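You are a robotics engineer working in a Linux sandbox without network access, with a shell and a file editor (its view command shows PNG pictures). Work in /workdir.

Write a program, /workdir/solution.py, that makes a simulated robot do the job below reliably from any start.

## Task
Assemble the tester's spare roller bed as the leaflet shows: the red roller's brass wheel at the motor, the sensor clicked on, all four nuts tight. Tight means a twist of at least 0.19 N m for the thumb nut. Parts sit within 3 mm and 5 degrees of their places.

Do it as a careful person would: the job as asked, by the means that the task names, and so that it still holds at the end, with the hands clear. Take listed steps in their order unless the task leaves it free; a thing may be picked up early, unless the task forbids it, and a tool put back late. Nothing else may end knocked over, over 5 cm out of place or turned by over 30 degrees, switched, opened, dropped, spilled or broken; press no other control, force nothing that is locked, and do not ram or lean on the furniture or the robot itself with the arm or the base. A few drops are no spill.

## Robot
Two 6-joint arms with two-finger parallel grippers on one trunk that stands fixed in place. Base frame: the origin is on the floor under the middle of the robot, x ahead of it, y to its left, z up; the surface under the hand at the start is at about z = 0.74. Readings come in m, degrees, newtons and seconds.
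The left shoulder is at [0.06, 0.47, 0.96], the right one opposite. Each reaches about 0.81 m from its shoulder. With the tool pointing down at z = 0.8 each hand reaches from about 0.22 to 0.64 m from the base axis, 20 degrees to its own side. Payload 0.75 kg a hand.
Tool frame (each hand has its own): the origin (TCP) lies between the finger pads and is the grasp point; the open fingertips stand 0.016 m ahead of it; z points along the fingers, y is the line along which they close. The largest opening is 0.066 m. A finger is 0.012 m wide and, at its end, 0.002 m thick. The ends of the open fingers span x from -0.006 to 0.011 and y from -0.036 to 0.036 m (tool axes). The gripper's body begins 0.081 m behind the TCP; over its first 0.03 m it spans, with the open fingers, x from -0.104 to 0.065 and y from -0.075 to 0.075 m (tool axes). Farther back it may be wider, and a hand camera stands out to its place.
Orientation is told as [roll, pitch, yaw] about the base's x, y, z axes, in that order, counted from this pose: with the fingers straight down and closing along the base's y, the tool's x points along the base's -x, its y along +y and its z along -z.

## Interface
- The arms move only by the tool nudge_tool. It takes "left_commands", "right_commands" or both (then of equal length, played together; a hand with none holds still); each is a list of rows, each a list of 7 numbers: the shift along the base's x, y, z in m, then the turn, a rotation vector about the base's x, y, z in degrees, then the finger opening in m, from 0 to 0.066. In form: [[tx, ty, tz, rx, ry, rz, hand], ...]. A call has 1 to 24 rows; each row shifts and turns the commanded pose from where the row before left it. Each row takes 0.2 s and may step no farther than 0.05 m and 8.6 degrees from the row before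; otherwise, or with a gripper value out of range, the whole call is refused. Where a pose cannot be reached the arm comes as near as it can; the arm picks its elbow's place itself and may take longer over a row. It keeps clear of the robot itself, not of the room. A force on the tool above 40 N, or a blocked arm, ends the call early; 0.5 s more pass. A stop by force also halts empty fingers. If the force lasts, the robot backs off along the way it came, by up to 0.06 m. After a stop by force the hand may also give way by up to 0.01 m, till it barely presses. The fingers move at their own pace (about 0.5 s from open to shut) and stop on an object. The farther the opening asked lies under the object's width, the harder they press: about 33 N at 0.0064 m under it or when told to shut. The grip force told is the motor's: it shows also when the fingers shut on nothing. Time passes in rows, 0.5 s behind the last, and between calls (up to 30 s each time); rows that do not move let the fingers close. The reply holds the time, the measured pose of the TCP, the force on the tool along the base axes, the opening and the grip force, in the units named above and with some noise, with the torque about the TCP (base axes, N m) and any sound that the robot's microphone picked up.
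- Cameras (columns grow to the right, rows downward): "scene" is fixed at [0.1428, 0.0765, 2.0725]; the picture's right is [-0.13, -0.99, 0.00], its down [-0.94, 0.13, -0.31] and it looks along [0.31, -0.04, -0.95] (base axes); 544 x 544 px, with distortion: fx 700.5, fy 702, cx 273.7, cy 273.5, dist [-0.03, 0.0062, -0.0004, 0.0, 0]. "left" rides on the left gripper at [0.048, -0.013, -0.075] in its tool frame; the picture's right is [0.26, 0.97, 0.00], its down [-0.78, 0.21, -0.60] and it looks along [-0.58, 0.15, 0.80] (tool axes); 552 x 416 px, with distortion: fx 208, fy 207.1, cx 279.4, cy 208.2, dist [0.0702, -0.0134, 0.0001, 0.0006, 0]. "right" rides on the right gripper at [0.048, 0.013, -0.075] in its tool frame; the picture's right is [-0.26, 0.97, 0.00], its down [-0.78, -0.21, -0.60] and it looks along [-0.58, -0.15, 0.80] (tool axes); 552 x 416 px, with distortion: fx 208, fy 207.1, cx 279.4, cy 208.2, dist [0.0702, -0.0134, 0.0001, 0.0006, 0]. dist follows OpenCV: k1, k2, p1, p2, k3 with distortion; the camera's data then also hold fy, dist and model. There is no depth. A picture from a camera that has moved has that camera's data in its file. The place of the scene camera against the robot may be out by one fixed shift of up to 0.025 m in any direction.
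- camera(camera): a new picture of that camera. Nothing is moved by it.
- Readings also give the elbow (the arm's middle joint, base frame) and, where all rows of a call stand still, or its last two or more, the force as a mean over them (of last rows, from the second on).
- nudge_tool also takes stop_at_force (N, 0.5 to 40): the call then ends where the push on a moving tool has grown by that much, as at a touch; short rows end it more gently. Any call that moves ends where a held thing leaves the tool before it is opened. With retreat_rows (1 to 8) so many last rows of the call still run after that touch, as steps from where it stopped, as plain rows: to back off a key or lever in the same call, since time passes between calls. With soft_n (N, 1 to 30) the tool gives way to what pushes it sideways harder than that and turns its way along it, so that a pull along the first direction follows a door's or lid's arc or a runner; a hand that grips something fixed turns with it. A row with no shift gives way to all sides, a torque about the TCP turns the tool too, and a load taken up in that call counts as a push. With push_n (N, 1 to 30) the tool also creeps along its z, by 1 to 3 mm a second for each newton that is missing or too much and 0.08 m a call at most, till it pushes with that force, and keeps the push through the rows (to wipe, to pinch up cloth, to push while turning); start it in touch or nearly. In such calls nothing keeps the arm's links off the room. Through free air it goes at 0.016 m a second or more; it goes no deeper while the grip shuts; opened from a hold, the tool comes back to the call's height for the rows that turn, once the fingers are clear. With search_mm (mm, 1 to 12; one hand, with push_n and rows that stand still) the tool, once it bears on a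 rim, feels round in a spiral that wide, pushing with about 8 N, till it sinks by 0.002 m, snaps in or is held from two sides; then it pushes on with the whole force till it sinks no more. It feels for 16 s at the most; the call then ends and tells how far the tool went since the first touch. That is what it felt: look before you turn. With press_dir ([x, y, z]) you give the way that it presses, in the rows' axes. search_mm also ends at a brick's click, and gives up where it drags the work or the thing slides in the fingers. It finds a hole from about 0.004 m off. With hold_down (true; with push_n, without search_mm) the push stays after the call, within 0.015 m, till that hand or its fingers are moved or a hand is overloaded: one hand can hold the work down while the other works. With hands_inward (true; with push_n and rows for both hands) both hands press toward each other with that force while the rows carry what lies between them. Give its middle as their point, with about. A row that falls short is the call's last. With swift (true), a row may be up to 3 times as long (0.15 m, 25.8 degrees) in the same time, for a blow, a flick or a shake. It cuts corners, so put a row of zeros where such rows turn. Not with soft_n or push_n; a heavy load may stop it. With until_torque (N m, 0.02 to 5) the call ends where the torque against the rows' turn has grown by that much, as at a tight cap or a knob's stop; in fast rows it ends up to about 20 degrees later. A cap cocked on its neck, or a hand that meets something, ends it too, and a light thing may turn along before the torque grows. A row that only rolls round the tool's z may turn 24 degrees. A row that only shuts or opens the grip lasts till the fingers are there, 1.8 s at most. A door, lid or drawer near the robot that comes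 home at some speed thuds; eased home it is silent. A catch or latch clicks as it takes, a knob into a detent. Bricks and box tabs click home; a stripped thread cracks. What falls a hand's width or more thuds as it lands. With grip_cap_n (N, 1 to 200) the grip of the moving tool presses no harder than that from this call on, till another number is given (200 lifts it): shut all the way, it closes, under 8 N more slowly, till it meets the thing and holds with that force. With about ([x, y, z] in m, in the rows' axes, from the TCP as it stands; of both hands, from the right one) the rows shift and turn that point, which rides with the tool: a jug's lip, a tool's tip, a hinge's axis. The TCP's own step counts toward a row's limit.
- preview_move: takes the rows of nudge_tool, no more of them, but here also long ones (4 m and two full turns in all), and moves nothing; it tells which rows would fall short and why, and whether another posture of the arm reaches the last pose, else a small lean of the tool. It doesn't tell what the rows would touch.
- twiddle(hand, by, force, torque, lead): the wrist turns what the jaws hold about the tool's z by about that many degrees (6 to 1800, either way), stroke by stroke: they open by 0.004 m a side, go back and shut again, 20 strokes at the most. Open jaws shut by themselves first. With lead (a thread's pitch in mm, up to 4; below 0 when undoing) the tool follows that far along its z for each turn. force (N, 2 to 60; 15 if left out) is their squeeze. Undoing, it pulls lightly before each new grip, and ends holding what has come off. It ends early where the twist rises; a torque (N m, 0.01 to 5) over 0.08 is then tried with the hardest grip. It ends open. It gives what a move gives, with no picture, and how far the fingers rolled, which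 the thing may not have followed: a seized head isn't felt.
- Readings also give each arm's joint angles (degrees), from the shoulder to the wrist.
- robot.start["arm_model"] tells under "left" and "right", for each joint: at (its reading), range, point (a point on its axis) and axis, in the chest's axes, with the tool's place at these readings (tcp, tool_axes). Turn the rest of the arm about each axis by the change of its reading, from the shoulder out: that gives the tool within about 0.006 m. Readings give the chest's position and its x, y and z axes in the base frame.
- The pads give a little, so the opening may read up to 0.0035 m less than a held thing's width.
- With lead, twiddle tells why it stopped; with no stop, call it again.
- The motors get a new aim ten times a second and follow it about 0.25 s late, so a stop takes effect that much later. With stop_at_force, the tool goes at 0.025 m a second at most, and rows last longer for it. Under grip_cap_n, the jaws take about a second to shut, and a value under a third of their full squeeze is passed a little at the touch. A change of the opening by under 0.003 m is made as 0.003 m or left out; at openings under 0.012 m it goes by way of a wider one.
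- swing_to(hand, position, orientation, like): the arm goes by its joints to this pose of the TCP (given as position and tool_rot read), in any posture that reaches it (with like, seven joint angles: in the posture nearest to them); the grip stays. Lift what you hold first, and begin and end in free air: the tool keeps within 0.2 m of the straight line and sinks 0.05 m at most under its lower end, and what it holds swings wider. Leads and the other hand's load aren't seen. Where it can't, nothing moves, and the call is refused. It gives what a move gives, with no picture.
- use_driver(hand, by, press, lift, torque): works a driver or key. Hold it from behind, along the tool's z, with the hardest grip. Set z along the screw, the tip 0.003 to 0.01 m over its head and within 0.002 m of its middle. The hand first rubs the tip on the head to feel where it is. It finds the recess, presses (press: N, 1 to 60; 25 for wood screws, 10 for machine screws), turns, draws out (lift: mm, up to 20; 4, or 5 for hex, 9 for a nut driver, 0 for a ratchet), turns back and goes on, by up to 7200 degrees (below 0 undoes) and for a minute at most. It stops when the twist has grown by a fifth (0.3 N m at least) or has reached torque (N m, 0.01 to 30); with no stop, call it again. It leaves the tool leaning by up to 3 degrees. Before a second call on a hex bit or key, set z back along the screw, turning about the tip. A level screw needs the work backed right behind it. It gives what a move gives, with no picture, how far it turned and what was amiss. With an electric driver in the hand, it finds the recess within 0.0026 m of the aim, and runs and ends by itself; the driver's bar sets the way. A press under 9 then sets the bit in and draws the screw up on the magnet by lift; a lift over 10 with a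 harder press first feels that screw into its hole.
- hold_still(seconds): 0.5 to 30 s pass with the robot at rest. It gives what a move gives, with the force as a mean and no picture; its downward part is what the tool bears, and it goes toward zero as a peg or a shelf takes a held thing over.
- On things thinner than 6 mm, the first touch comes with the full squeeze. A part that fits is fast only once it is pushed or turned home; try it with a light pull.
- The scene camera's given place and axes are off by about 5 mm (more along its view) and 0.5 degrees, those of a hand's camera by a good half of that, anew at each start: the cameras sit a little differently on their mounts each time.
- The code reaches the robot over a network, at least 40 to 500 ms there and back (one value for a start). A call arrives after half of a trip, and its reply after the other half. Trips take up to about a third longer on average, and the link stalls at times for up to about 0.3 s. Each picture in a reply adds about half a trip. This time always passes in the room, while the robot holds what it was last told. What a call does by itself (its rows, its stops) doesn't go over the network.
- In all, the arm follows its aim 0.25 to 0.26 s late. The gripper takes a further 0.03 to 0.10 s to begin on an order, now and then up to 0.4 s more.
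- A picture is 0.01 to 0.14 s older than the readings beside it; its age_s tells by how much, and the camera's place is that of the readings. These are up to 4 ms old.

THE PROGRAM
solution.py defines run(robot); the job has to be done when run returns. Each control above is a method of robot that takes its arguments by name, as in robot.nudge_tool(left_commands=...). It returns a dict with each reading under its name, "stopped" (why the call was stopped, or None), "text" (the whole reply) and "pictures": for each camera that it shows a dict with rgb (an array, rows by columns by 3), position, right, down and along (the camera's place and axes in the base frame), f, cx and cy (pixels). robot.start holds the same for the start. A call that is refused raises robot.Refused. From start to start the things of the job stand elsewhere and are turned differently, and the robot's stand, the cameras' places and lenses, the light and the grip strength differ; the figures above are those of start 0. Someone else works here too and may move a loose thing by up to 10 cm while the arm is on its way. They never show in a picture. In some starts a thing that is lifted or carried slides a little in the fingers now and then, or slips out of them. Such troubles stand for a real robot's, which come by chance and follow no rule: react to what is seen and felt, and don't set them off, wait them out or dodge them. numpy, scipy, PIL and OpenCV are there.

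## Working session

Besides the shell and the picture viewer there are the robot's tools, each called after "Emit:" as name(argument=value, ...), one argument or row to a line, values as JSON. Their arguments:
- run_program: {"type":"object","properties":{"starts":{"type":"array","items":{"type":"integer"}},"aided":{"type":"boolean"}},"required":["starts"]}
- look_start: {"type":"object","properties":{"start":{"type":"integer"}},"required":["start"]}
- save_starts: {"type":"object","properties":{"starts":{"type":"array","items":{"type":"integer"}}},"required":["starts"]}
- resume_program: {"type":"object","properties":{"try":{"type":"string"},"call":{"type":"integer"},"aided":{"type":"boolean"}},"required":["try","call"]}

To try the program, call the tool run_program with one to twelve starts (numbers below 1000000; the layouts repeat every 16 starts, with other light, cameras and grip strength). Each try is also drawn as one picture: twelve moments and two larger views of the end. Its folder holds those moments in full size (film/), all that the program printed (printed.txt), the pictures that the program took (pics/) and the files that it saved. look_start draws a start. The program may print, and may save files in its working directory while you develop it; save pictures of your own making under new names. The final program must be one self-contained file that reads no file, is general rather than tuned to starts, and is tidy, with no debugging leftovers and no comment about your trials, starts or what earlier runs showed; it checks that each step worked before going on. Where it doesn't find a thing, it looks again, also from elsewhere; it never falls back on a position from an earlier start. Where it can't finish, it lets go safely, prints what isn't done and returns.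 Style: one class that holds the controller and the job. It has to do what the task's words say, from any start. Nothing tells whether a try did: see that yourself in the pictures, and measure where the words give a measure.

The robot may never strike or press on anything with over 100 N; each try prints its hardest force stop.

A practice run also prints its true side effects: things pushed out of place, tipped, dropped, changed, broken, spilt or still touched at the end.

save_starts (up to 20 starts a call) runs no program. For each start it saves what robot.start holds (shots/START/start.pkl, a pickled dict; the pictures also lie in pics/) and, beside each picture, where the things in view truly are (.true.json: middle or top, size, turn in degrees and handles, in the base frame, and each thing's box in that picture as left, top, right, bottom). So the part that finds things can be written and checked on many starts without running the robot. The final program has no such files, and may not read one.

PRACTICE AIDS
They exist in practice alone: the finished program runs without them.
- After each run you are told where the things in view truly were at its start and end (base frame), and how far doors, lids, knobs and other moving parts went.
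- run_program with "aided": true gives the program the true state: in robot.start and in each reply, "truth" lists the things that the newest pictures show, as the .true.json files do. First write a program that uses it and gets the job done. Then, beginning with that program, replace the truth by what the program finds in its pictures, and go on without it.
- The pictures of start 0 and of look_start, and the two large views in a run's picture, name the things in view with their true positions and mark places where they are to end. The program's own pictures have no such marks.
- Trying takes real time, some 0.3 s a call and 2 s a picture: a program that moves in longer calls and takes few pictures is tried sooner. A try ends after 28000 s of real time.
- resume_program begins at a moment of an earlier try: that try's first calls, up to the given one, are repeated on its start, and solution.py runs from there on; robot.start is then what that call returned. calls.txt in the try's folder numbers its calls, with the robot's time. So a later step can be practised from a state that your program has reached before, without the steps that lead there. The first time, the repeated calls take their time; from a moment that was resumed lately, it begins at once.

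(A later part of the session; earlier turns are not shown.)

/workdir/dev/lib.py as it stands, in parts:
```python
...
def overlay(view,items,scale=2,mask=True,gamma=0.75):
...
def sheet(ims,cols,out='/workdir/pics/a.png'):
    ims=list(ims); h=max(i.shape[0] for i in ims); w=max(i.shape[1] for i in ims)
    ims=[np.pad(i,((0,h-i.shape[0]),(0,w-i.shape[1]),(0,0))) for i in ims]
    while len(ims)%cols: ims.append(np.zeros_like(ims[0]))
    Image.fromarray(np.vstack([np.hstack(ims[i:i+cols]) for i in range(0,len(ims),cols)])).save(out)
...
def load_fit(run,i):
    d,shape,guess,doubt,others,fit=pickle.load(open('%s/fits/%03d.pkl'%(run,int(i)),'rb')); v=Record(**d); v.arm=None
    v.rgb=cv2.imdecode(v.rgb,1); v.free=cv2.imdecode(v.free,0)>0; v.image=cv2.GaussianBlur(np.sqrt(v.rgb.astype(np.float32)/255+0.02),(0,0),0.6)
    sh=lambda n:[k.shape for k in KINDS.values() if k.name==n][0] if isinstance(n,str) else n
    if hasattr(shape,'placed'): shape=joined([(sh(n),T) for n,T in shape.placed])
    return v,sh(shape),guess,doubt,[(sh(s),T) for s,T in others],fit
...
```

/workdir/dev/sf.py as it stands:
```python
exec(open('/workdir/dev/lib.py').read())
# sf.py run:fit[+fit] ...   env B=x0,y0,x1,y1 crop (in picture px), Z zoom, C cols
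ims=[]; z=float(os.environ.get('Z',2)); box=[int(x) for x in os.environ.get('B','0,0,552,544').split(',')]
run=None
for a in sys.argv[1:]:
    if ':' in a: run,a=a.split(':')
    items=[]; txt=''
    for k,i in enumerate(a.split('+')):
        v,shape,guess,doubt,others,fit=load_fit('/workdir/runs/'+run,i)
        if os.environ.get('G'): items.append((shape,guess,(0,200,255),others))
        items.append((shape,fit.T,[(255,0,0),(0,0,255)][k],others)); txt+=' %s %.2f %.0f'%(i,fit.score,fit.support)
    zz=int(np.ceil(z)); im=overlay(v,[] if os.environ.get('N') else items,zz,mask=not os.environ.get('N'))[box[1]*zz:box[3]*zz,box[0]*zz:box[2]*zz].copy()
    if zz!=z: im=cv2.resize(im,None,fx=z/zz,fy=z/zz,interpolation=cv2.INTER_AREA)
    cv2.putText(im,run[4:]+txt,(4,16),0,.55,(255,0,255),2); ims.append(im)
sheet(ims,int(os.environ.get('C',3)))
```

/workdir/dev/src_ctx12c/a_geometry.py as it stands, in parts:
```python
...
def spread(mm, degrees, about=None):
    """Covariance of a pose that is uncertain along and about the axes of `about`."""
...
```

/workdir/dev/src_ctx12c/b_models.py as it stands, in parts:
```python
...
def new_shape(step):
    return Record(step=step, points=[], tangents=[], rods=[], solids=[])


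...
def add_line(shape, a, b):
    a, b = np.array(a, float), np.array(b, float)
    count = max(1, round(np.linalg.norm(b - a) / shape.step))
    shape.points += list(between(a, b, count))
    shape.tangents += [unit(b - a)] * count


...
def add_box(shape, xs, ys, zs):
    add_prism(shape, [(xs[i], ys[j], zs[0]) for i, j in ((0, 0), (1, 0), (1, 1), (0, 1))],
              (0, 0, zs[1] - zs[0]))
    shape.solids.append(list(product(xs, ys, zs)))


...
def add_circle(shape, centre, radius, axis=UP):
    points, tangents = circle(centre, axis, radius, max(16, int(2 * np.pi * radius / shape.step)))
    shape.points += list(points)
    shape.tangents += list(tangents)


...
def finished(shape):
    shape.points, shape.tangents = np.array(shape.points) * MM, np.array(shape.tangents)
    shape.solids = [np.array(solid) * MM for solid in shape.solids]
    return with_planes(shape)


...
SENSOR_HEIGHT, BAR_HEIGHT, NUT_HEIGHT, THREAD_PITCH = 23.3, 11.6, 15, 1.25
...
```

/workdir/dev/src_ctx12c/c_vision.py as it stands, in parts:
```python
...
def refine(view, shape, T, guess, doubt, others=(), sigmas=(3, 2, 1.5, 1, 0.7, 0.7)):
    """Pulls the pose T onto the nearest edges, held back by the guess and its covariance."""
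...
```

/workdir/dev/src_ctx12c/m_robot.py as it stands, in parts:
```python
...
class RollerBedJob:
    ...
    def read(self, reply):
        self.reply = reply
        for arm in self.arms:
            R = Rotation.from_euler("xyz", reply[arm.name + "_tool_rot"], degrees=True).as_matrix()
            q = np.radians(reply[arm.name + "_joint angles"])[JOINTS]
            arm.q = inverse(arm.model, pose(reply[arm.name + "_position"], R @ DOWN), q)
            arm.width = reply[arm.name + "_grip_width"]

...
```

```bash
cd /workdir; cat src/c_vision.py src/c_wide.py src/m_seek.py
```

```text
# Fitting a shape's edges to a picture

def make_view(picture):
    rgb = np.asarray(picture["rgb"])
    axes = [picture[name] for name in ("right", "down", "along")]
    return Record(
        T=pose(picture["position"], squared_up(axes)), rgb=rgb,
        image=cv2.GaussianBlur(np.sqrt(rgb.astype(np.float32) / 255 + 0.02), (0, 0), 0.6),
        focus=np.array([picture["f"], picture.get("fy", picture["f"])]),
        centre=np.array([picture["cx"], picture["cy"]]),
        distortion=picture.get("dist", (0, 0, 0, 0, 0)), free=np.ones(rgb.shape[:2], bool))


def project(view, points):
    depth = np.maximum(points[..., 2], MM)
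    x, y = points[..., 0] / depth, points[..., 1] / depth
    r = np.minimum(x * x + y * y, 3.3)
    k1, k2, p1, p2, k3 = view.distortion
    gain = 1 + r * (k1 + r * (k2 + r * k3))
    bent = [x * gain + 2 * p1 * x * y + p2 * (r + 2 * x * x),
            y * gain + p1 * (r + 2 * y * y) + 2 * p2 * x * y]
    return np.stack(bent, -1) * view.focus + view.centre


def sample(image, pixels):
    pixels = pixels.astype(np.float32)
    return cv2.remap(image, pixels[..., 0], pixels[..., 1], cv2.INTER_LINEAR,
                     borderMode=cv2.BORDER_REPLICATE)


def is_free(view, pixels):
    height, width = view.free.shape
    u, v = np.moveaxis(np.rint(np.clip(pixels, 0, (width - 1, height - 1))).astype(int), -1, 0)
    return (u > 2) & (u < width - 3) & (v > 2) & (v < height - 3) & view.free[v, u]


def cover(view, shape, T):
    """Marks what a shape hides in the view, so that nothing is matched there."""
    mask = np.zeros(view.free.shape, np.uint8)
    for solid in shape.solids:
        corners = carry(T, solid)
        points = np.vstack([corners, ((corners[:, None] + corners) / 2).reshape(-1, 3)])
        pixels = project(view, points[points[:, 2] > 5 * MM]).clip(-2000, 2000)
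        if len(pixels) > 2:
            cv2.fillConvexPoly(mask, cv2.convexHull(np.rint(pixels).astype(np.int32)), 1)
    view.free = view.free & (cv2.dilate(mask, np.ones((7, 7), np.uint8)) == 0)


def hidden(shape, eye, points):
    """Which points lie behind one of the shape's solids, seen from the eye."""
    normals, offsets = shape.planes[..., :3].reshape(-1, 3), shape.planes[..., 3].ravel() + 1e-4
    a = normals @ eye.astype(np.float32) + offsets
    b = points.astype(np.float32) @ normals.T + offsets
    with np.errstate(divide="ignore", invalid="ignore"):
        t = a / (a - b)
    size = (len(points),) + shape.planes.shape[:2]
    enter = np.where(a > 0, np.where(b > 0, 2, t), 0).reshape(size).max(2)
    leave = np.where((a <= 0) & (b > 0), t, 1).reshape(size).min(2)
    return (enter < leave).any(1)


def visible_edges(shape, T, others=()):
    """Edge samples of a shape at T in the camera; `others` are shapes in its own frame."""
    eye = inv(T)[:3, 3]
    points, tangents = [shape.points], [shape.tangents]
    for spine, axis, radius in shape.rods:
        sight = eye - spine[0]
        sight -= axis * (sight @ axis)
        ratio = radius / max(np.linalg.norm(sight), radius)
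        if ratio < 0.8:
            side = np.cross(axis, unit(sight)) * np.sqrt(1 - ratio ** 2)
            points += [spine + radius * (unit(sight) * ratio + s * side) for s in (-1, 1)]
            tangents.append(np.tile(axis, (2 * len(spine), 1)))
    points, tangents = np.concatenate(points), np.concatenate(tangents)
    for other, place in [(shape, pose()), *others]:
        back = inv(place)
        seen = ~hidden(other, carry(back, eye), carry(back, points))
        points, tangents = points[seen], tangents[seen]
    return points, tangents


def cover_edges(view, shape, T):
    """Marks a shape's own edges in the view, so that they aren't taken for another one's."""
    points, tangents = visible_edges(shape, T)
    ahead = carry(T, np.vstack([points + tangents * shift * MM for shift in (-1, 0, 1)]))
    pixels = project(view, ahead[ahead[:, 2] > 0.015])
    u, v = np.rint(pixels[is_free(view, pixels)]).astype(int).T
    mask = np.zeros(view.free.shape, np.uint8)
    mask[v, u] = 1
    view.free = view.free & (cv2.dilate(mask, np.ones((5, 5), np.uint8)) == 0)


def in_picture(view, T, points, tangents):
    """The samples that show in the view, with their pixels and edge normals."""
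    ahead = carry(T, points)
    pixels = project(view, ahead)
    along = project(view, ahead + 1e-4 * tangents @ T[:3, :3].T) - pixels
    long_enough = np.linalg.norm(along, axis=1) * ahead[:, 2] > 0.2e-4 * view.focus[0]
    shown = is_free(view, pixels) & (ahead[:, 2] > 0.015) & long_enough
    return points[shown], pixels[shown], unit(along[shown])[:, ::-1] * (-1, 1)


def match_edges(view, pixels, normals, sigma):
    """For each sample, the offset of the likeliest edge along its normal, and its weight."""
    reach = np.ceil(2.5 * sigma) + 2
    steps = np.arange(-reach, reach + 0.1, 0.5)
    lines = pixels[:, None] + normals[:, None] * steps[:, None]
    along = (normals[:, ::-1] * (1, -1))[:, None]
    profile = sum(sample(view.image, lines + k * along) for k in (-1, 0, 1)) / 3
    slope = np.linalg.norm(profile[:, 2:] - profile[:, :-2], axis=2)
    a, b, c = slope[:, :-2], slope[:, 1:-1], slope[:, 2:]
    offset = steps[2:-2] + 0.25 * (a - c) / np.minimum(a - 2 * b + c, -1e-9)
    weight = ((b >= a) & (b > c)) * b * b / (b * b + 0.025 ** 2)
    weight = weight * np.exp(-0.5 * (offset / sigma) ** 2)
    best = np.arange(len(pixels)), weight.argmax(1)
    return offset[best], weight[best]


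def refine(view, shape, T, guess, doubt, others=(), sigmas=(3, 2, 1.5, 1, 0.7, 0.7)):
    """Pulls the pose T onto the nearest edges, held back by the guess and its covariance."""
    prior = np.linalg.inv(doubt)
    for i, sigma in enumerate(sigmas):
        if i % 2 == 0:
            edges = visible_edges(shape, T, others)
        points, pixels, normals = in_picture(view, T, *edges)
        if len(points) < 10:
            return Record(T=T, information=0 * prior, score=0, support=0)
        offset, weight = match_edges(view, pixels, normals, sigma)
        moved = project(view, carry(T, points[:, None] + 1e-5 * np.eye(3))) - pixels[:, None]
        slope = np.einsum("nkj,nj->nk", moved, normals) * 1e5
        J = np.c_[slope, np.cross(points, slope)]
        weighted = J.T * weight / (2 * sigma) ** 2
        pull = weighted @ offset - prior @ untwist(inv(guess) @ T)
        T = T @ twist(np.linalg.solve(weighted @ J + prior, pull))
    return Record(T=T, information=weighted @ J, score=weight.mean(), support=weight.sum())


def evidence(fit):
    """Edges found less edges missed: compares fits that show different amounts of a shape."""
    return fit.support * (1 - 0.33 / max(fit.score, 0.01))


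def slid_along(view, shape, fit, least=7 * MM):
    """A clearly better fit of a long shape further along its length, or else None."""
    size = np.ptp(shape.points, axis=0)
    if size.max() < 0.1:
        return None
    axis = np.eye(3)[size.argmax()]
    slid = [fit.T @ pose(axis * shift * MM) for shift in range(-100, 101, 10) if shift]
    best = max((refine(view, shape, T, T, spread(1 + 2 * axis, 0.7)) for T in slid), key=evidence)
    moved = np.linalg.norm((best.T - fit.T)[:3, 3]) > least
    return best if moved and evidence(best) > evidence(fit) + 9 else None


def edge_maps(image, free, blur, floor=0.025):
    """Edge strength in eight directions, widened by `blur` pixels."""
    gx, gy = (cv2.Sobel(image, cv2.CV_32F, k, 1 - k, scale=1 / 8) for k in (1, 0))
    xx, yy, xy = (gx * gx).sum(2), (gy * gy).sum(2), (gx * gy).sum(2)
    strength = (xx + yy) / (xx + yy + floor ** 2) * free
    double_angle = np.arctan2(2 * xy, xx - yy)
    maps = []
    for k in range(8):
        edges = (strength * np.exp(4 * np.cos(double_angle - k * np.pi / 4) - 4)).astype(np.float32)
        edges = cv2.dilate(edges, np.ones((blur // 2 * 2 + 1,) * 2, np.uint8))
        edges = cv2.GaussianBlur(edges, (0, 0), blur / 2)
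        maps.append(edges - 0.7 * cv2.GaussianBlur(edges, (0, 0), 3 * blur))
    return np.array(maps)


def direction_of(normals):
    return np.rint(heading(normals.T) * 8 / np.pi).astype(int) % 8


def search(view, shape, guess, doubt, others=(), keep=5):
    """The best fit of a shape among poses drawn around the guess."""
    random = np.random.default_rng(0)
    points, _, normals = in_picture(view, guess, *visible_edges(shape, guess, others))
    fits = [refine(view, shape, guess, guess, doubt, others)]
    if len(points) < 10:
        return fits[0]
    chosen = random.permutation(len(points))[:250]
    points, directions = points[chosen], direction_of(normals[chosen])
    maps, root = edge_maps(view.image, view.free, 4), np.linalg.cholesky(doubt)

    def rate(draws):
        x = draws @ root.T
        turned = points @ Rotation.from_rotvec(x[:, 3:]).as_matrix().transpose(0, 2, 1)
        pixels = project(view, carry(guess, turned + x[:, None, :3]))
        at = np.rint(pixels.clip(0, np.subtract(view.free.shape[::-1], 1))).astype(int)
        return maps[directions, at[..., 1], at[..., 0]].mean(1) - 0.002 * (draws ** 2).sum(1)

    draws = random.normal(size=(3000, 6)) * 1.2
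    for scatter, best in ((0.3, 60), (0.12, 30)):
        draws = draws[np.argsort(-rate(draws))[:best]]
        brood = draws[:, None] + random.normal(size=(best, 40, 6)) * scatter
        brood[:, 0] = draws
        draws = brood[np.arange(best), rate(brood.reshape(-1, 6)).reshape(best, 40).argmax(1)]
    tried = [project(view, carry(fits[0].T, points))]
    for draw in draws[np.argsort(-rate(draws))]:
        T = guess @ twist(root @ draw)
        pixels = project(view, carry(T, points))
        if len(fits) <= keep and all(np.abs(pixels - p).sum(1).mean() > 3 for p in tried):
            tried.append(pixels)
            fits.append(refine(view, shape, T, guess, doubt, others))
    best = max(fits, key=lambda fit: fit.support * fit.score)
    return refine(view, shape, best.T, guess, doubt, others, sigmas=(1.5, 1, 1, 0.7, 0.7))


# Spotting things anywhere on the table, in a view laid flat on a grid

CELL = 2 * MM
GRID = np.stack(np.broadcast_arrays(np.arange(0.17, 0.8, CELL), np.arange(-0.62, 0.56, CELL)[:, None],
                                    TABLE + 0.016), -1)


def tints(view):
    """Red and blue against green, and brightness, as logarithms relative to the table's white."""
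    red, green, blue = np.moveaxis(np.log(view.rgb.astype(np.float32) + 8), -1, 0)
    tint = np.stack([red - green, blue - green, (red + green + blue) / 3], -1)
    seen = tint[view.free]
    pale = (np.abs(seen[:, :2]).sum(1) < 0.5) & (seen[:, 2] >= np.median(seen[:, 2]))
    return tint - np.median(seen[pale] if pale.any() else seen, 0)


def flatten(view):
    pixels = project(view, carry(inv(view.T), GRID))
    free = is_free(view, pixels)
    return Record(edges=edge_maps(sample(view.image, pixels), free, 2), free=free,
                  tints=sample(tints(view), pixels))


def outline_of(shape, count):
    """Points around the main solid as seen from above, and their normals, as complex numbers."""
    corners = shape.solids[0][:, :2].round(6)
    corners = corners[ConvexHull(corners).vertices] @ (1, 1j)
    sides = np.roll(corners, -1) - corners
    ends = np.cumsum(abs(sides))
    along = (np.arange(count) + 0.5) / count * ends[-1]
    i = np.searchsorted(ends, along)
    return corners[i] + sides[i] * (1 - (ends[i] - along) / abs(sides[i])), sides[i] * 1j


def likeness(flat, tint, tolerance):
    return np.exp(-0.5 * (((flat.tints - tint) / tolerance) ** 2).sum(-1)) * flat.free


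def sweep(flat, kind, most):
    """The places where a kind's outline and colour match best: rows of score, x, y, yaw."""
    outline, normals = outline_of(kind.shape, 48)
    inner = outline.mean() + 0.7 * (outline[::2] - outline.mean())
    size, pad = flat.free.shape, 90
    maps = np.r_[flat.edges, [likeness(flat, *kind.tint)]].astype(np.float32)
    maps = np.pad(maps, ((0, 0), (pad, pad), (pad, pad)))
    best, best_yaw = np.zeros(size, np.float32), np.zeros(size)
    for yaw in np.arange(0, np.pi, min(0.2, 4.5 * MM / abs(outline).max())):
        channels = np.r_[np.rint((np.angle(normals) + yaw) * 8 / np.pi) % 8, [8] * len(inner)]
        cells = (np.r_[outline, inner] - outline.mean()) * np.exp(1j * yaw) / CELL + pad * (1 + 1j)
        score = np.zeros(size, np.float32)
        for k, i, j in np.rint([channels, cells.imag, cells.real]).astype(int).T:
            score += maps[k, i:i + size[0], j:j + size[1]]
        best_yaw[score > best] = yaw
        best = np.maximum(best, score)
    best[(GRID[..., 0] < REACH_AHEAD[0]) | (GRID[..., 0] > REACH_AHEAD[1])] = 0
    places = []
    for _ in range(most):
        cell = np.unravel_index(best.argmax(), size)
        places.append((best[cell] / len(outline), *GRID[cell][:2], best_yaw[cell]))
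        local = ((GRID - GRID[cell])[..., :2] @ (1, 1j)) * np.exp(-1j * best_yaw[cell])
        best[(abs(local.real) < 1.3 * np.ptp(outline.real) / 2 + 0.005)
             & (abs(local.imag) < 1.3 * np.ptp(outline.imag) / 2 + 0.005)] = 0
    return places


def runs_on(view, shape, T):
    """How clearly a shape's long edges go on past one of its ends, as a mat's or a table's do."""
    points, tangents = visible_edges(shape, T)
    scores = []
    for side in (-1, 1):
        end = (abs(tangents[:, 0]) > 0.9) & (side * points[:, 0] > 0.068)
        _, pixels, normals = in_picture(view, T, points[end] + (side * 0.05, 0, 0), tangents[end])
        scores.append(match_edges(view, pixels, normals, 0.7)[1].mean() if len(pixels) else 0.3)
    return max(scores)


def spot(view, flat, kind, most):
    """The likeliest things of a kind in a view; a good one has a merit of 1.4 or more."""
    found = []
    for match, x, y, yaw in sweep(flat, kind, most):
        footing = pose((x, y, TABLE), yawed(yaw))
        fits = []
        for stance in kind.stances + [T for T, _ in kind.tumbles]:
            T = inv(view.T) @ footing @ stance
            fits.append(refine(view, kind.shape, T, T, spread(3, tilt_of(kind, stance))))
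        fit = max(fits[:len(kind.stances)], key=lambda fit: fit.score)
        merit = match + max(fit.score, max(fit.score for fit in fits) - 0.05)
        if kind is BAR:
            merit += 0.1 - runs_on(view, kind.shape, fit.T) / 2
        found.append(Record(kind=kind, footing=footing, lifts=[pose()], T=view.T @ fit.T, merit=merit))
    return found


def tray_points(flat):
    """Points along the rims of the yellow trays, and others that mark the ground they cover."""
    def morphed(mask, operation, size):
        return cv2.morphologyEx(mask.astype(np.uint8), operation, np.ones((size, size), np.uint8))

    yellow = morphed(likeness(flat, *TRAY_TINT) > 0.2, cv2.MORPH_CLOSE, 15)
    yellow &= morphed(yellow | ~flat.free, cv2.MORPH_OPEN, 25)
    trays = np.zeros_like(yellow)
    for contour in cv2.findContours(yellow, cv2.RETR_EXTERNAL, cv2.CHAIN_APPROX_SIMPLE)[0]:
        cv2.fillConvexPoly(trays, cv2.convexHull(contour), 1)
    rims = trays * morphed(flat.free, cv2.MORPH_ERODE, 7) > morphed(trays, cv2.MORPH_ERODE, 3)
    return np.r_[GRID[rims][::2] - UP * 0.003, GRID[::8, ::8][trays[::8, ::8] > 0] - UP * 0.03]



    # Finding things

    def overlook(self):
        """The scene camera's view of the table; a parked arm in its way swings inward meanwhile."""
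        self.park()
        eye = np.array(self.robot.start["pictures"]["scene"]["position"])
        arm = max(self.arms, key=lambda arm: arm.side * eye[1])
        if hidden(with_planes(self.bulk(arm)), eye, WORK_AREA).mean() < 0.02:
            return self.look()
        parked = arm.aim
        self.send({arm.name: np.linspace(parked, parked + 1.5 * np.eye(6)[0], 12)[1:]})
        view = self.look()
        arm.parked = not self.send({arm.name: np.linspace(arm.aim, parked, 12)[1:]})
        return view

    def overviews(self):
        """Views of the table: the scene camera's, then more and more from the raised hands."""
        yield self.overlook()
        for arm in self.arms[::-1]:
            self.park(but=arm)
            arm.opening = WIDE_OPEN
            for bearing, distance in product((0.35, 0.9), (0.6, 0.45, 0.3)):
                point = arm.shoulder + yawed(-arm.side * bearing) @ (distance, 0, 0.03)
                self.travel(arm, self.leaning(arm, point))
                yield self.look(arm)

    def find_frame(self):
        for view in self.overviews():
            if self.doubt[BED, BED].max() < 0.1 and self.sight_frame(view) is not None:
                return
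            best = max(spot(view, flatten(view), FRAME, 2), key=lambda frame: frame.merit)
            state, doubt = self.state.copy(), self.doubt.copy()
            self.state[BED] = *best.T[:2, 3], heading(best.T[:3, 0])
            self.doubt[BED] = self.doubt[:, BED] = 0
            self.loosen_frame(40, 4)
            if best.merit > 0.7 and self.sight_frame(view) is not None:
                return
            self.state, self.doubt = state, doubt
        raise RuntimeError("the frame wasn't found")

    def spot_parts(self, view, kinds):
        """Lists the loose parts of these kinds that show; a dropped one is also sought on the frame."""
        whole = Record(**vars(view))
        cover(view, Record(solids=self.bed_shape().solids[1:]), inv(view.T) @ self.bed())
        flat = flatten(view)
        if not view.arm:
            self.trays = tray_points(flat)
        for kind in kinds:
            wanted = sum(k is kind for k, _ in LEAFLET[len(self.fitted):])
            found = self.credible(view, spot(view, flat, kind, wanted + 3)) if wanted else []
            if kind.name in self.dropped and sum(part.merit > GOOD_MERIT for part in found) < wanted:
                found = self.credible(whole, spot(whole, flatten(whole), kind, wanted + 8))
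            for part in found[:wanted]:
                self.note(part, view.T[:3, 3] - part.T[:3, 3])

    def credible(self, view, spotted):
        """What was spotted, best first, without fitted parts and what proved false before."""
        for part in spotted:
            sight = unit(part.T[:3, 3] - view.T[:3, 3])
            seats = [(self.bed() @ other.seat - view.T)[:3, 3] for other in self.fitted]
            part.merit -= sum(np.linalg.norm(np.cross(seat, sight)) < 0.012 for seat in seats)
            extent = np.ptp(part.kind.shape.points, axis=0) / 2 + 0.005
            part.merit -= 0.2 * sum(all(abs(carry(inv(part.footing), place)) < extent)
                                    for kind, place in self.misses if kind is part.kind)
        spotted = [part for part in spotted if part.merit > self.least_merit]
        return sorted(spotted, key=lambda part: -part.merit)

    def note(self, part, sight):
        """Lists a loose part. One on the frame comes first; it may lie at any height along the sight."""
        x, y, _ = carry(inv(self.bed()), part.T[:3, 3]) / MM
        part.on_frame = abs(x) < 125 and abs(y - 18) < 107
        if part.on_frame:
            part.lifts = [pose(sight / sight[2] * height * MM) for height in range(0, 53, 13)]
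            part.T = part.lifts[2] @ part.footing @ part.kind.stances[0]
        self.parts.insert(0 if part.on_frame else len(self.parts), part)

    def survey(self):
        self.parts = []
        self.spot_parts(self.overlook(), (SENSOR, DRIVE_ROLLER, IDLE_ROLLER, BAR, NUT))

    def find(self, kind):
        """The likeliest loose part of a kind; if none is known, looks for one all over the table."""
        views = self.overviews()
        while not any(part.kind is kind for part in self.parts):
            view = next(views, None)
            if view is None:
                self.least_merit -= 0.08
                raise RuntimeError(f"no {kind.name} was found")
            self.spot_parts(view, [kind])
        return next(part for part in self.parts if part.kind is kind)
```

```bash
cd /workdir; cat dev/lib.py | head -80; ls runs | tail -12; grep -n "sensor" runs/050_start22/log.txt | head -50 | cut -c1-200
```

```text
import glob,pickle,json,time,sys,os
from PIL import Image
SOURCE=''.join(open(_f).read() for _f in sorted(glob.glob('/workdir/src/[a-z]_*.py')))
import linecache; linecache.cache['all.py']=(len(SOURCE),None,SOURCE.splitlines(True),'all.py')
exec(compile(SOURCE,'all.py','exec'))
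np.set_printoptions(precision=2,suppress=True,linewidth=200)
def mmdeg(x): return np.r_[np.asarray(x[:3])*1e3,np.degrees(x[3:])]
def overlay(view,items,scale=2,mask=True,gamma=0.75):
    im=(np.clip(view.rgb/230,0,1)**gamma*255).astype(np.uint8)
    im=cv2.resize(im,None,fx=scale,fy=scale,interpolation=cv2.INTER_CUBIC)
    if mask:
        m=cv2.resize(view.free.astype(np.uint8),None,fx=scale,fy=scale,interpolation=cv2.INTER_NEAREST)
        im[cv2.morphologyEx(m,cv2.MORPH_GRADIENT,np.ones((2,2),np.uint8))>0]=(255,255,0)
    for it in items:
        shape,T,col=it[:3]; others=it[3] if len(it)>3 else ()
        for p in in_picture(view,T,*visible_edges(shape,T,others))[1]:
            cv2.circle(im,tuple(np.rint(((p+.5)*scale-.5)*16).astype(int)),int(8*scale),col,-1,cv2.LINE_AA,4)
    return im
def sheet(ims,cols,out='/workdir/pics/a.png'):
    ims=list(ims); h=max(i.shape[0] for i in ims); w=max(i.shape[1] for i in ims)
    ims=[np.pad(i,((0,h-i.shape[0]),(0,w-i.shape[1]),(0,0))) for i in ims]
    while len(ims)%cols: ims.append(np.zeros_like(ims[0]))
    Image.fromarray(np.vstack([np.hstack(ims[i:i+cols]) for i in range(0,len(ims),cols)])).save(out)
def load_picture(path):
    d=json.load(open(path[:-4]+'.json')); d['rgb']=np.array(Image.open(path).convert('RGB')); return d
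KINDS={'speed sensor':SENSOR,'drive roller':DRIVE_ROLLER,'idle roller':IDLE_ROLLER,'clamp bar':BAR,'thumb nut':NUT,'roller bed frame':FRAME}
for _k in KINDS.values(): _k.shape.name=_k.name
def load_fit(run,i):
    d,shape,guess,doubt,others,fit=pickle.load(open('%s/fits/%03d.pkl'%(run,int(i)),'rb')); v=Record(**d); v.arm=None
    v.rgb=cv2.imdecode(v.rgb,1); v.free=cv2.imdecode(v.free,0)>0; v.image=cv2.GaussianBlur(np.sqrt(v.rgb.astype(np.float32)/255+0.02),(0,0),0.6)
    sh=lambda n:[k.shape for k in KINDS.values() if k.name==n][0] if isinstance(n,str) else n
    if hasattr(shape,'placed'): shape=joined([(sh(n),T) for n,T in shape.placed])
    return v,sh(shape),guess,doubt,[(sh(s),T) for s,T in others],fit
import re
def start_truth(n):
    d=json.load(open(glob.glob('/workdir/shots/%d/pics/*scene*.true.json'%(n%16))[0])); return d if isinstance(d,list) else d['things']
def fit_lines(run):
    for l in open('/workdir/runs/%s/log.txt'%run):
        m=re.match(r'(\d+) +fit(\d+) (.*) score',l)
        yield (int(m[1]),int(m[2]),m[3],l) if m else (None,None,None,l)
Setback=RuntimeError
049_start42
049_start44
049_start47
049_start57
050_start16
050_start17
050_start19
050_start20
050_start202
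050_start213
050_start22
050_start24
32:51 fit_part ==== sensor [0. 0.] t125
33:53    fit13 sensor score 0.79 sup 113 [-2.54  0.54 -2.53  0.53  0.38 -1.7 ]
34:53    fit14 sensor score 0.62 sup 69 [-3.29 -0.65 -0.65  1.3   0.14 -0.15]
35:53    fit15 sensor score 0.65 sup 90 [-3.34  0.1   0.53  1.37 -0.09  0.17]
36:53    fit16 sensor score 0.61 sup 88 [-2.97 -6.48  1.64  0.29 -1.18 -0.14]
37:53    fit17 sensor score 0.53 sup 59 [-4.41 -3.97 -0.83 -0.   -0.37  0.59]
38:53    fit18 sensor score 0.76 sup 84 [ 2.48 -6.76 -1.67 -0.55 -1.2   0.2 ]
39:53    fit19 sensor score 0.58 sup 80 [ 4.17 -4.32  0.73 -0.1  -0.5  -0.61]
40:53    fit20 sensor score 0.75 sup 83 [-2.69 -0.73  2.47  0.62 -0.34  1.66]
42:55    fit21 sensor score 0.79 sup 113 [ 0.1   0.01 -0.72  0.29 -0.24 -0.31]
44:57    fit22 sensor score 0.74 sup 105 [-0.46  0.56  0.14 -0.18  0.19  0.28]
46:61    fit23 sensor score 0.78 sup 62 [ 0.06  1.26  0.31 -0.62 -0.08  0.28]
48:64 SETBACK in INJECTED DROP sensor [ 458.37 -419.93  764.32]
54:71 fit_part ==== sensor [0. 0.] t173
55:73    fit25 sensor score 0.52 sup 74 [ 1.01  1.96 -9.48 -0.15  0.37 -3.85]
56:73    fit26 sensor score 0.81 sup 113 [ 4.23  2.07 -1.11  3.96  0.09  0.51]
57:73    fit27 sensor score 0.82 sup 91 [ 3.71 -3.81  0.91  3.92 -0.11 -0.51]
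58:73    fit28 sensor score 0.72 sup 80 [  1.22  12.78 -11.85  -0.18  -3.68  -0.36]
59:73    fit29 sensor score 0.65 sup 91 [ 1.27 -5.44 -1.    0.66 -4.23  0.33]
60:73    fit30 sensor score 0.53 sup 76 [-2.35  7.91  9.28  0.51 -3.55  0.2 ]
61:73    fit31 sensor score 0.65 sup 72 [-2.67 -5.99  0.79 -0.65 -4.16 -0.45]
62:73    fit32 sensor score 0.57 sup 63 [ 1.33 -6.91 -0.99  0.18 -0.42  3.76]
64:75    fit33 sensor score 0.82 sup 79 [-2.49 -0.81  1.45 -0.41 -0.01 -0.01]
66:77    fit34 sensor score 0.69 sup 76 [ 1.2   0.18 -0.33  0.37 -0.7   0.13]
70:91    fit35 sensor score 0.71 sup 101 [ 3.68  3.51 -4.68  0.11  0.13  3.08]
71:91    fit36 sensor score 0.70 sup 97 [-2.26  5.68  1.48 -3.17  0.3   0.16]
72:91    fit37 sensor score 0.70 sup 77 [-2.2  -4.31 -1.69 -3.28 -0.25 -0.18]
73:91    fit38 sensor score 0.77 sup 85 [ 4.23 -8.   -5.93  0.18  3.37 -0.57]
74:91    fit39 sensor score 0.64 sup 89 [ 9.74 -2.66  1.26  0.36  3.27 -0.09]
75:91    fit40 sensor score 0.64 sup 92 [-2.86 -7.89  5.92 -0.36  3.36  0.56]
76:91    fit41 sensor score 0.63 sup 70 [-8.46 -2.27 -1.45 -0.44  3.42  0.12]
77:91    fit42 sensor score 0.85 sup 94 [ 3.62 -3.54  4.73  0.1  -0.18 -3.12]
79:93    fit43 sensor score 0.68 sup 98 [-0.06  0.13 -0.3   0.07  0.48 -0.23]
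81:95    fit44 sensor score 0.66 sup 94 [ 0.22  0.38  1.03 -0.56  0.13  0.13]
83:99    fit45 sensor score 0.59 sup 48 [-0.06  0.08  1.   -1.28  0.02  0.02]
84:101    fit46 sensor score 0.59 sup 47 [-0.02 -0.49  1.06  0.78  0.   -0.21]
86:103    fit48 sensor score 0.50 sup 40 [ 0.02 -0.24  1.73  0.3   0.11  0.25]
89:110    fit50 sensor score 0.48 sup 39 [-0.05 -0.59  0.57  0.52 -0.05 -0.03]
92:117    fit52 sensor score 0.46 sup 37 [-0.13 -0.56  0.54  0.51  0.06  0.11]
95:123    fit54 sensor score 0.45 sup 36 [-0.15 -0.69  0.49  0.68  0.04  0.21]
98:131    fit56 sensor score 0.48 sup 38 [-0.12 -0.61  0.51  0.37  0.07  0.12]
101:135    fit58 sensor score 0.48 sup 38 [ 0.03 -0.1   2.05 -0.01  0.11  0.34]
104:143    fit60 sensor score 0.50 sup 40 [-0.07 -0.59  0.64  0.42  0.07  0.12]
107:148    fit62 sensor score 0.50 sup 41 [-0.14 -0.61  0.55  0.29  0.04  0.07]
110:155    fit64 sensor score 0.47 sup 37 [-0.03 -0.27  1.9   0.52  0.02  0.18]
113:163    fit66 sensor score 0.48 sup 38 [-0.1  -0.65  0.7   0.7   0.04 -0.05]
116:169 SETBACK in fit_part : the sensor won't go on
122:181 fit_part ==== sensor [0. 0.] t410
123:183    fit69 sensor score 0.69 sup 99 [ 3.82  0.17 -3.73 -0.59 -0.15 -1.23]
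124:183    fit70 sensor score 0.70 sup 98 [-2.69  1.22  1.75  1.02 -0.    0.16]
```

```bash
cd /workdir; N=1 B=170,100,390,300 Z=2 C=3 python3 dev/sf.py 050_start22:13 26 35 69 050_start20:37 050_start20:13; grep -n "sensor" runs/050_start20/log.txt | head -70 | cut -c1-100
```

```text
34:52 fit_part ==== sensor [0. 0.] t107
35:54    fit13 sensor score 0.81 sup 116 [ 1.79  5.41 -3.63  0.05  0.09 -2.65]
36:54    fit14 sensor score 0.64 sup 89 [-1.96  5.91  0.06  2.99  0.41  0.23]
37:54    fit15 sensor score 0.64 sup 71 [-2.06 -7.03 -0.12  2.65 -0.31 -0.24]
38:54    fit16 sensor score 0.77 sup 86 [ 1.64 -7.01 -8.26 -0.75 -1.91 -0.54]
39:54    fit17 sensor score 0.58 sup 81 [10.21 -6.19  0.26  0.79 -1.7  -0.95]
40:54    fit18 sensor score 0.66 sup 95 [-2.42 -7.24  8.24  0.44 -1.92  0.52]
41:54    fit19 sensor score 0.54 sup 59 [-10.81  -6.13  -0.27  -0.53  -1.52   0.93]
42:54    fit20 sensor score 0.79 sup 87 [ 1.73 -5.37  3.73  0.32 -0.22  2.64]
44:56    fit21 sensor score 0.87 sup 125 [-0.09 -0.22 -0.89  0.19  0.52  0.38]
46:58    fit22 sensor score 0.01 sup 1 [-0.09  0.25 -0.03  0.02  0.01  0.09]
47:58 SETBACK in accept : the sensor isn't where it was seen
52:63 fit_part ==== sensor [0. 0.] t124
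53:65    fit24 sensor score 0.86 sup 122 [ 4.06  7.73 -3.91  0.31  0.46 -1.99]
54:65    fit25 sensor score 0.63 sup 87 [0.37 7.43 2.01 2.35 0.63 0.6 ]
55:65    fit26 sensor score 0.61 sup 67 [14.32 -2.37 -1.88  3.54 -0.54  0.43]
56:65    fit27 sensor score 0.80 sup 89 [  3.71  -7.66 -10.63  -0.77  -1.85  -0.89]
57:65    fit28 sensor score 0.62 sup 86 [12.38 -7.93  2.21  0.86 -1.9  -0.87]
58:65    fit29 sensor score 0.69 sup 98 [-4.46 -7.75 10.62  0.42 -1.79  0.88]
59:65    fit30 sensor score 0.59 sup 66 [-13.    -7.86  -2.3   -0.43  -1.36   0.83]
60:65    fit31 sensor score 0.84 sup 93 [ 3.87 -7.84  3.82  0.42 -0.56  1.99]
62:67    fit32 sensor score 0.85 sup 122 [-0.06 -0.2  -0.26  0.1   0.44 -0.2 ]
64:69    fit33 sensor score 0.81 sup 117 [-0.17  0.28  0.54  0.19  0.41 -0.27]
66:73    fit34 sensor score 0.72 sup 61 [-0.26  0.17  0.29  2.16 -0.13 -0.35]
68:77 SETBACK in INJECTED DROP sensor [ 299.67 -140.05  763.67]
74:85 fit_part ==== sensor [0. 0.] t177
75:87    fit36 sensor score 0.47 sup 68 [ 6.97  4.95 -1.58  0.71  0.05  0.7 ]
76:87    fit37 sensor score 0.84 sup 117 [ 3.23  2.54  4.85 -0.26 -0.22  0.47]
77:87    fit38 sensor score 0.85 sup 94 [ 2.86 -2.56 -4.98 -0.35  0.27 -0.43]
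78:87    fit39 sensor score 0.61 sup 67 [ 7.01 10.44 -9.56 -0.7   0.75  0.23]
79:87    fit40 sensor score 0.70 sup 98 [ 6.92 -8.02  4.89  0.4   0.79  0.1 ]
80:87    fit41 sensor score 0.55 sup 79 [-6.67  9.31  9.14  0.49  0.88 -0.31]
81:87    fit42 sensor score 0.70 sup 78 [-6.79 -6.74 -5.05 -0.46  0.99 -0.12]
82:87    fit43 sensor score 0.60 sup 67 [ 6.95 -5.13  1.82  0.65 -0.09 -0.67]
84:89    fit44 sensor score 0.81 sup 90 [-0.28  1.15  0.09 -0.87  0.59  0.07]
86:91    fit45 sensor score 0.76 sup 68 [ 0.25 -0.2   0.32  0.39  0.44 -0.2 ]
90:106    fit46 sensor score 0.39 sup 56 [-2.92  0.86 -0.24 -0.48 -0.29  0.24]
91:106    fit47 sensor score 0.80 sup 89 [ 3.    4.1  -1.05 -0.47  0.19 -0.57]
92:106    fit48 sensor score 0.76 sup 107 [ 2.19 -3.55  1.3  -1.25 -0.48  0.57]
93:106    fit49 sensor score 0.52 sup 75 [-2.91  7.61  2.33  0.48 -1.22 -0.15]
94:106    fit50 sensor score 0.62 sup 68 [-0.43 -4.61 -1.6  -0.93  3.13  0.17]
95:106    fit51 sensor score 0.58 sup 64 [ 2.63 11.84 -4.6   0.   -0.79 -0.09]
96:106    fit52 sensor score 0.63 sup 88 [ 0.22 -7.73  0.97  0.24 -0.35 -0.16]
97:106    fit53 sensor score 0.50 sup 56 [-2.78 -0.73  0.35 -0.47  0.37 -0.26]
99:108    fit54 sensor score 0.72 sup 103 [-0.43 -0.54 -1.43  0.69  1.01 -0.06]
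101:110    fit55 sensor score 0.78 sup 100 [ 1.17  0.21 -0.13 -0.02 -0.84 -0.21]
105:124    fit56 sensor score 0.40 sup 58 [-0.86  0.62 -0.11 -0.56 -0.04  0.61]
106:124    fit57 sensor score 0.80 sup 89 [ 3.08  4.43  0.41 -2.82  0.23 -0.6 ]
107:124    fit58 sensor score 0.79 sup 111 [ 2.06 -2.97 -0.2  -2.94 -0.47  0.58]
108:124    fit59 sensor score 0.56 sup 80 [-0.64  7.7   2.64  0.43  0.79 -0.15]
109:124    fit60 sensor score 0.62 sup 68 [-0.3  -6.39  0.16 -0.7   5.16  0.87]
110:124    fit61 sensor score 0.59 sup 65 [ 1.01  9.89 -3.77 -0.28  0.86 -0.02]
111:124    fit62 sensor score 0.61 sup 85 [ 2.01 -8.04 -0.35  0.22  3.92 -1.33]
112:124    fit63 sensor score 0.52 sup 58 [-0.84 -0.34  0.03 -0.59  0.04 -0.59]
114:126    fit64 sensor score 0.73 sup 105 [-0.07 -0.75 -0.69  0.48  0.72 -0.17]
116:128    fit65 sensor score 0.74 sup 100 [-0.14  0.38  0.11 -0.27  1.06 -0.15]
120:141    fit66 sensor score 0.53 sup 76 [ 5.39  2.2  -8.99 -0.29  0.08 -1.67]
121:141    fit67 sensor score 0.85 sup 118 [ 3.04  2.81  3.27  1.87 -0.18  0.47]
122:141    fit68 sensor score 0.85 sup 95 [ 2.65 -3.69 -3.42  1.8   0.21 -0.45]
123:141    fit69 sensor score 0.60 sup 67 [ 5.28  6.27 -8.66 -0.25 -1.56 -0.01]
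124:141    fit70 sensor score 0.72 sup 100 [ 7.19 -7.68  3.49  0.55 -1.35  0.06]
125:141    fit71 sensor score 0.56 sup 80 [-5.86  8.49  9.53  0.51 -1.32 -0.11]
126:141    fit72 sensor score 0.71 sup 79 [-7.93 -6.58 -3.66 -0.55 -1.23 -0.02]
127:141    fit73 sensor score 0.59 sup 65 [ 5.48 -5.76  1.63  0.61 -0.13  1.53]
129:143    fit74 sensor score 0.84 sup 55 [-2.53  0.97 -0.01 -0.    0.03  0.09]
131:145    fit75 sensor score 0.90 sup 86 [ 0.04  0.29  0.13  0.01 -0.05  0.09]
135:159    fit76 sensor score 0.66 sup 79 [ 8.62  7.81 -4.36 -0.43 -0.09 -1.11]
136:159    fit77 sensor score 0.69 sup 80 [-0.39  8.22  6.59  0.96  0.37  0.31]
137:159    fit78 sensor score 0.61 sup 55 [ 0.01 -8.35 -6.74  0.61 -0.21 -0.25]
138:159    fit79 sensor score 0.72 sup 63 [ 8.64 -8.22 -9.94  0.02 -0.49 -0.16]
```

View /workdir/pics/a.png

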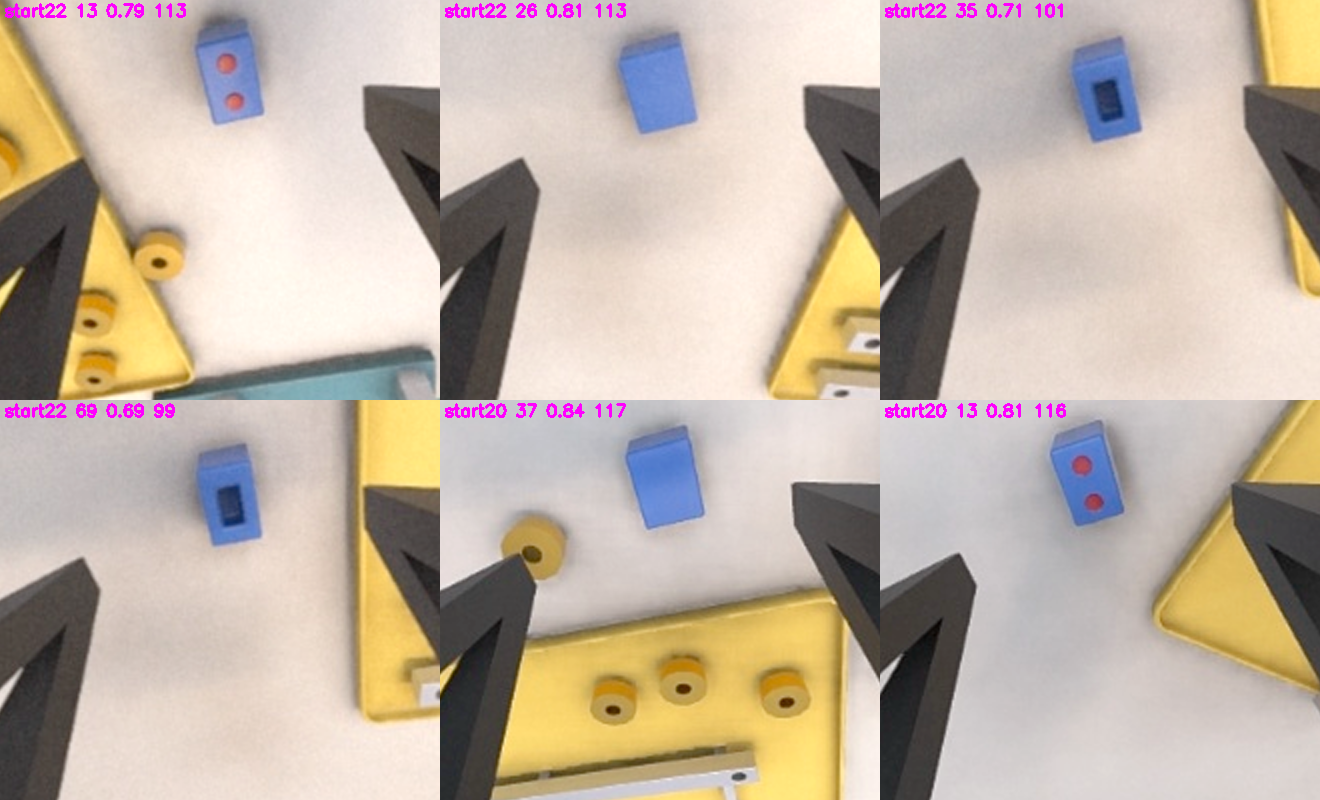

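```bash
cd /workdir; cat > dev/t82.py <<'E'
exec(open('/workdir/dev/lib.py').read())
def mk(a,b):
    shape = new_shape(2)
    add_box(shape, (-9.7, 9.7), (-14.8, 14.8), (-SENSOR_HEIGHT, 0))
    for y in (-7, 7):
        add_circle(shape, (0, y, 0.55), 3.25)
    c=[(x,y,-SENSOR_HEIGHT) for x,y in ((-a,-b),(a,-b),(a,b),(-a,b))]
    for i in range(4): add_line(shape,c[i-1],c[i])
    return finished(shape)
ims=[]
for run,k in (('050_start22',42),('050_start22',76)):
    v,shape,guess,doubt,others,fit=load_fit('/workdir/runs/'+run,k)
    for a,b in ((3.9,7),(4.2,7.3),(4.5,7.6),(4.8,7.9),(5.1,8.2)):
        f=refine(v,mk(a,b),fit.T,fit.T,spread(1,1)); print(run,k,a,b,'%.2f %.0f'%(f.score,f.support))
    im=overlay(v,[(mk(4.2,7.3),f.T,(255,0,0))],6)[100*6:190*6,240*6:330*6]; ims.append(im)
sheet(ims,2)
E
python3 dev/t82.py
```

```text
050_start22 42 3.9 7 0.81 107
050_start22 42 4.2 7.3 0.84 112
050_start22 42 4.5 7.6 0.84 114
050_start22 42 4.8 7.9 0.79 109
050_start22 42 5.1 8.2 0.74 101
050_start22 76 3.9 7 0.77 87
050_start22 76 4.2 7.3 0.80 91
050_start22 76 4.5 7.6 0.79 91
050_start22 76 4.8 7.9 0.74 86
050_start22 76 5.1 8.2 0.68 80
```

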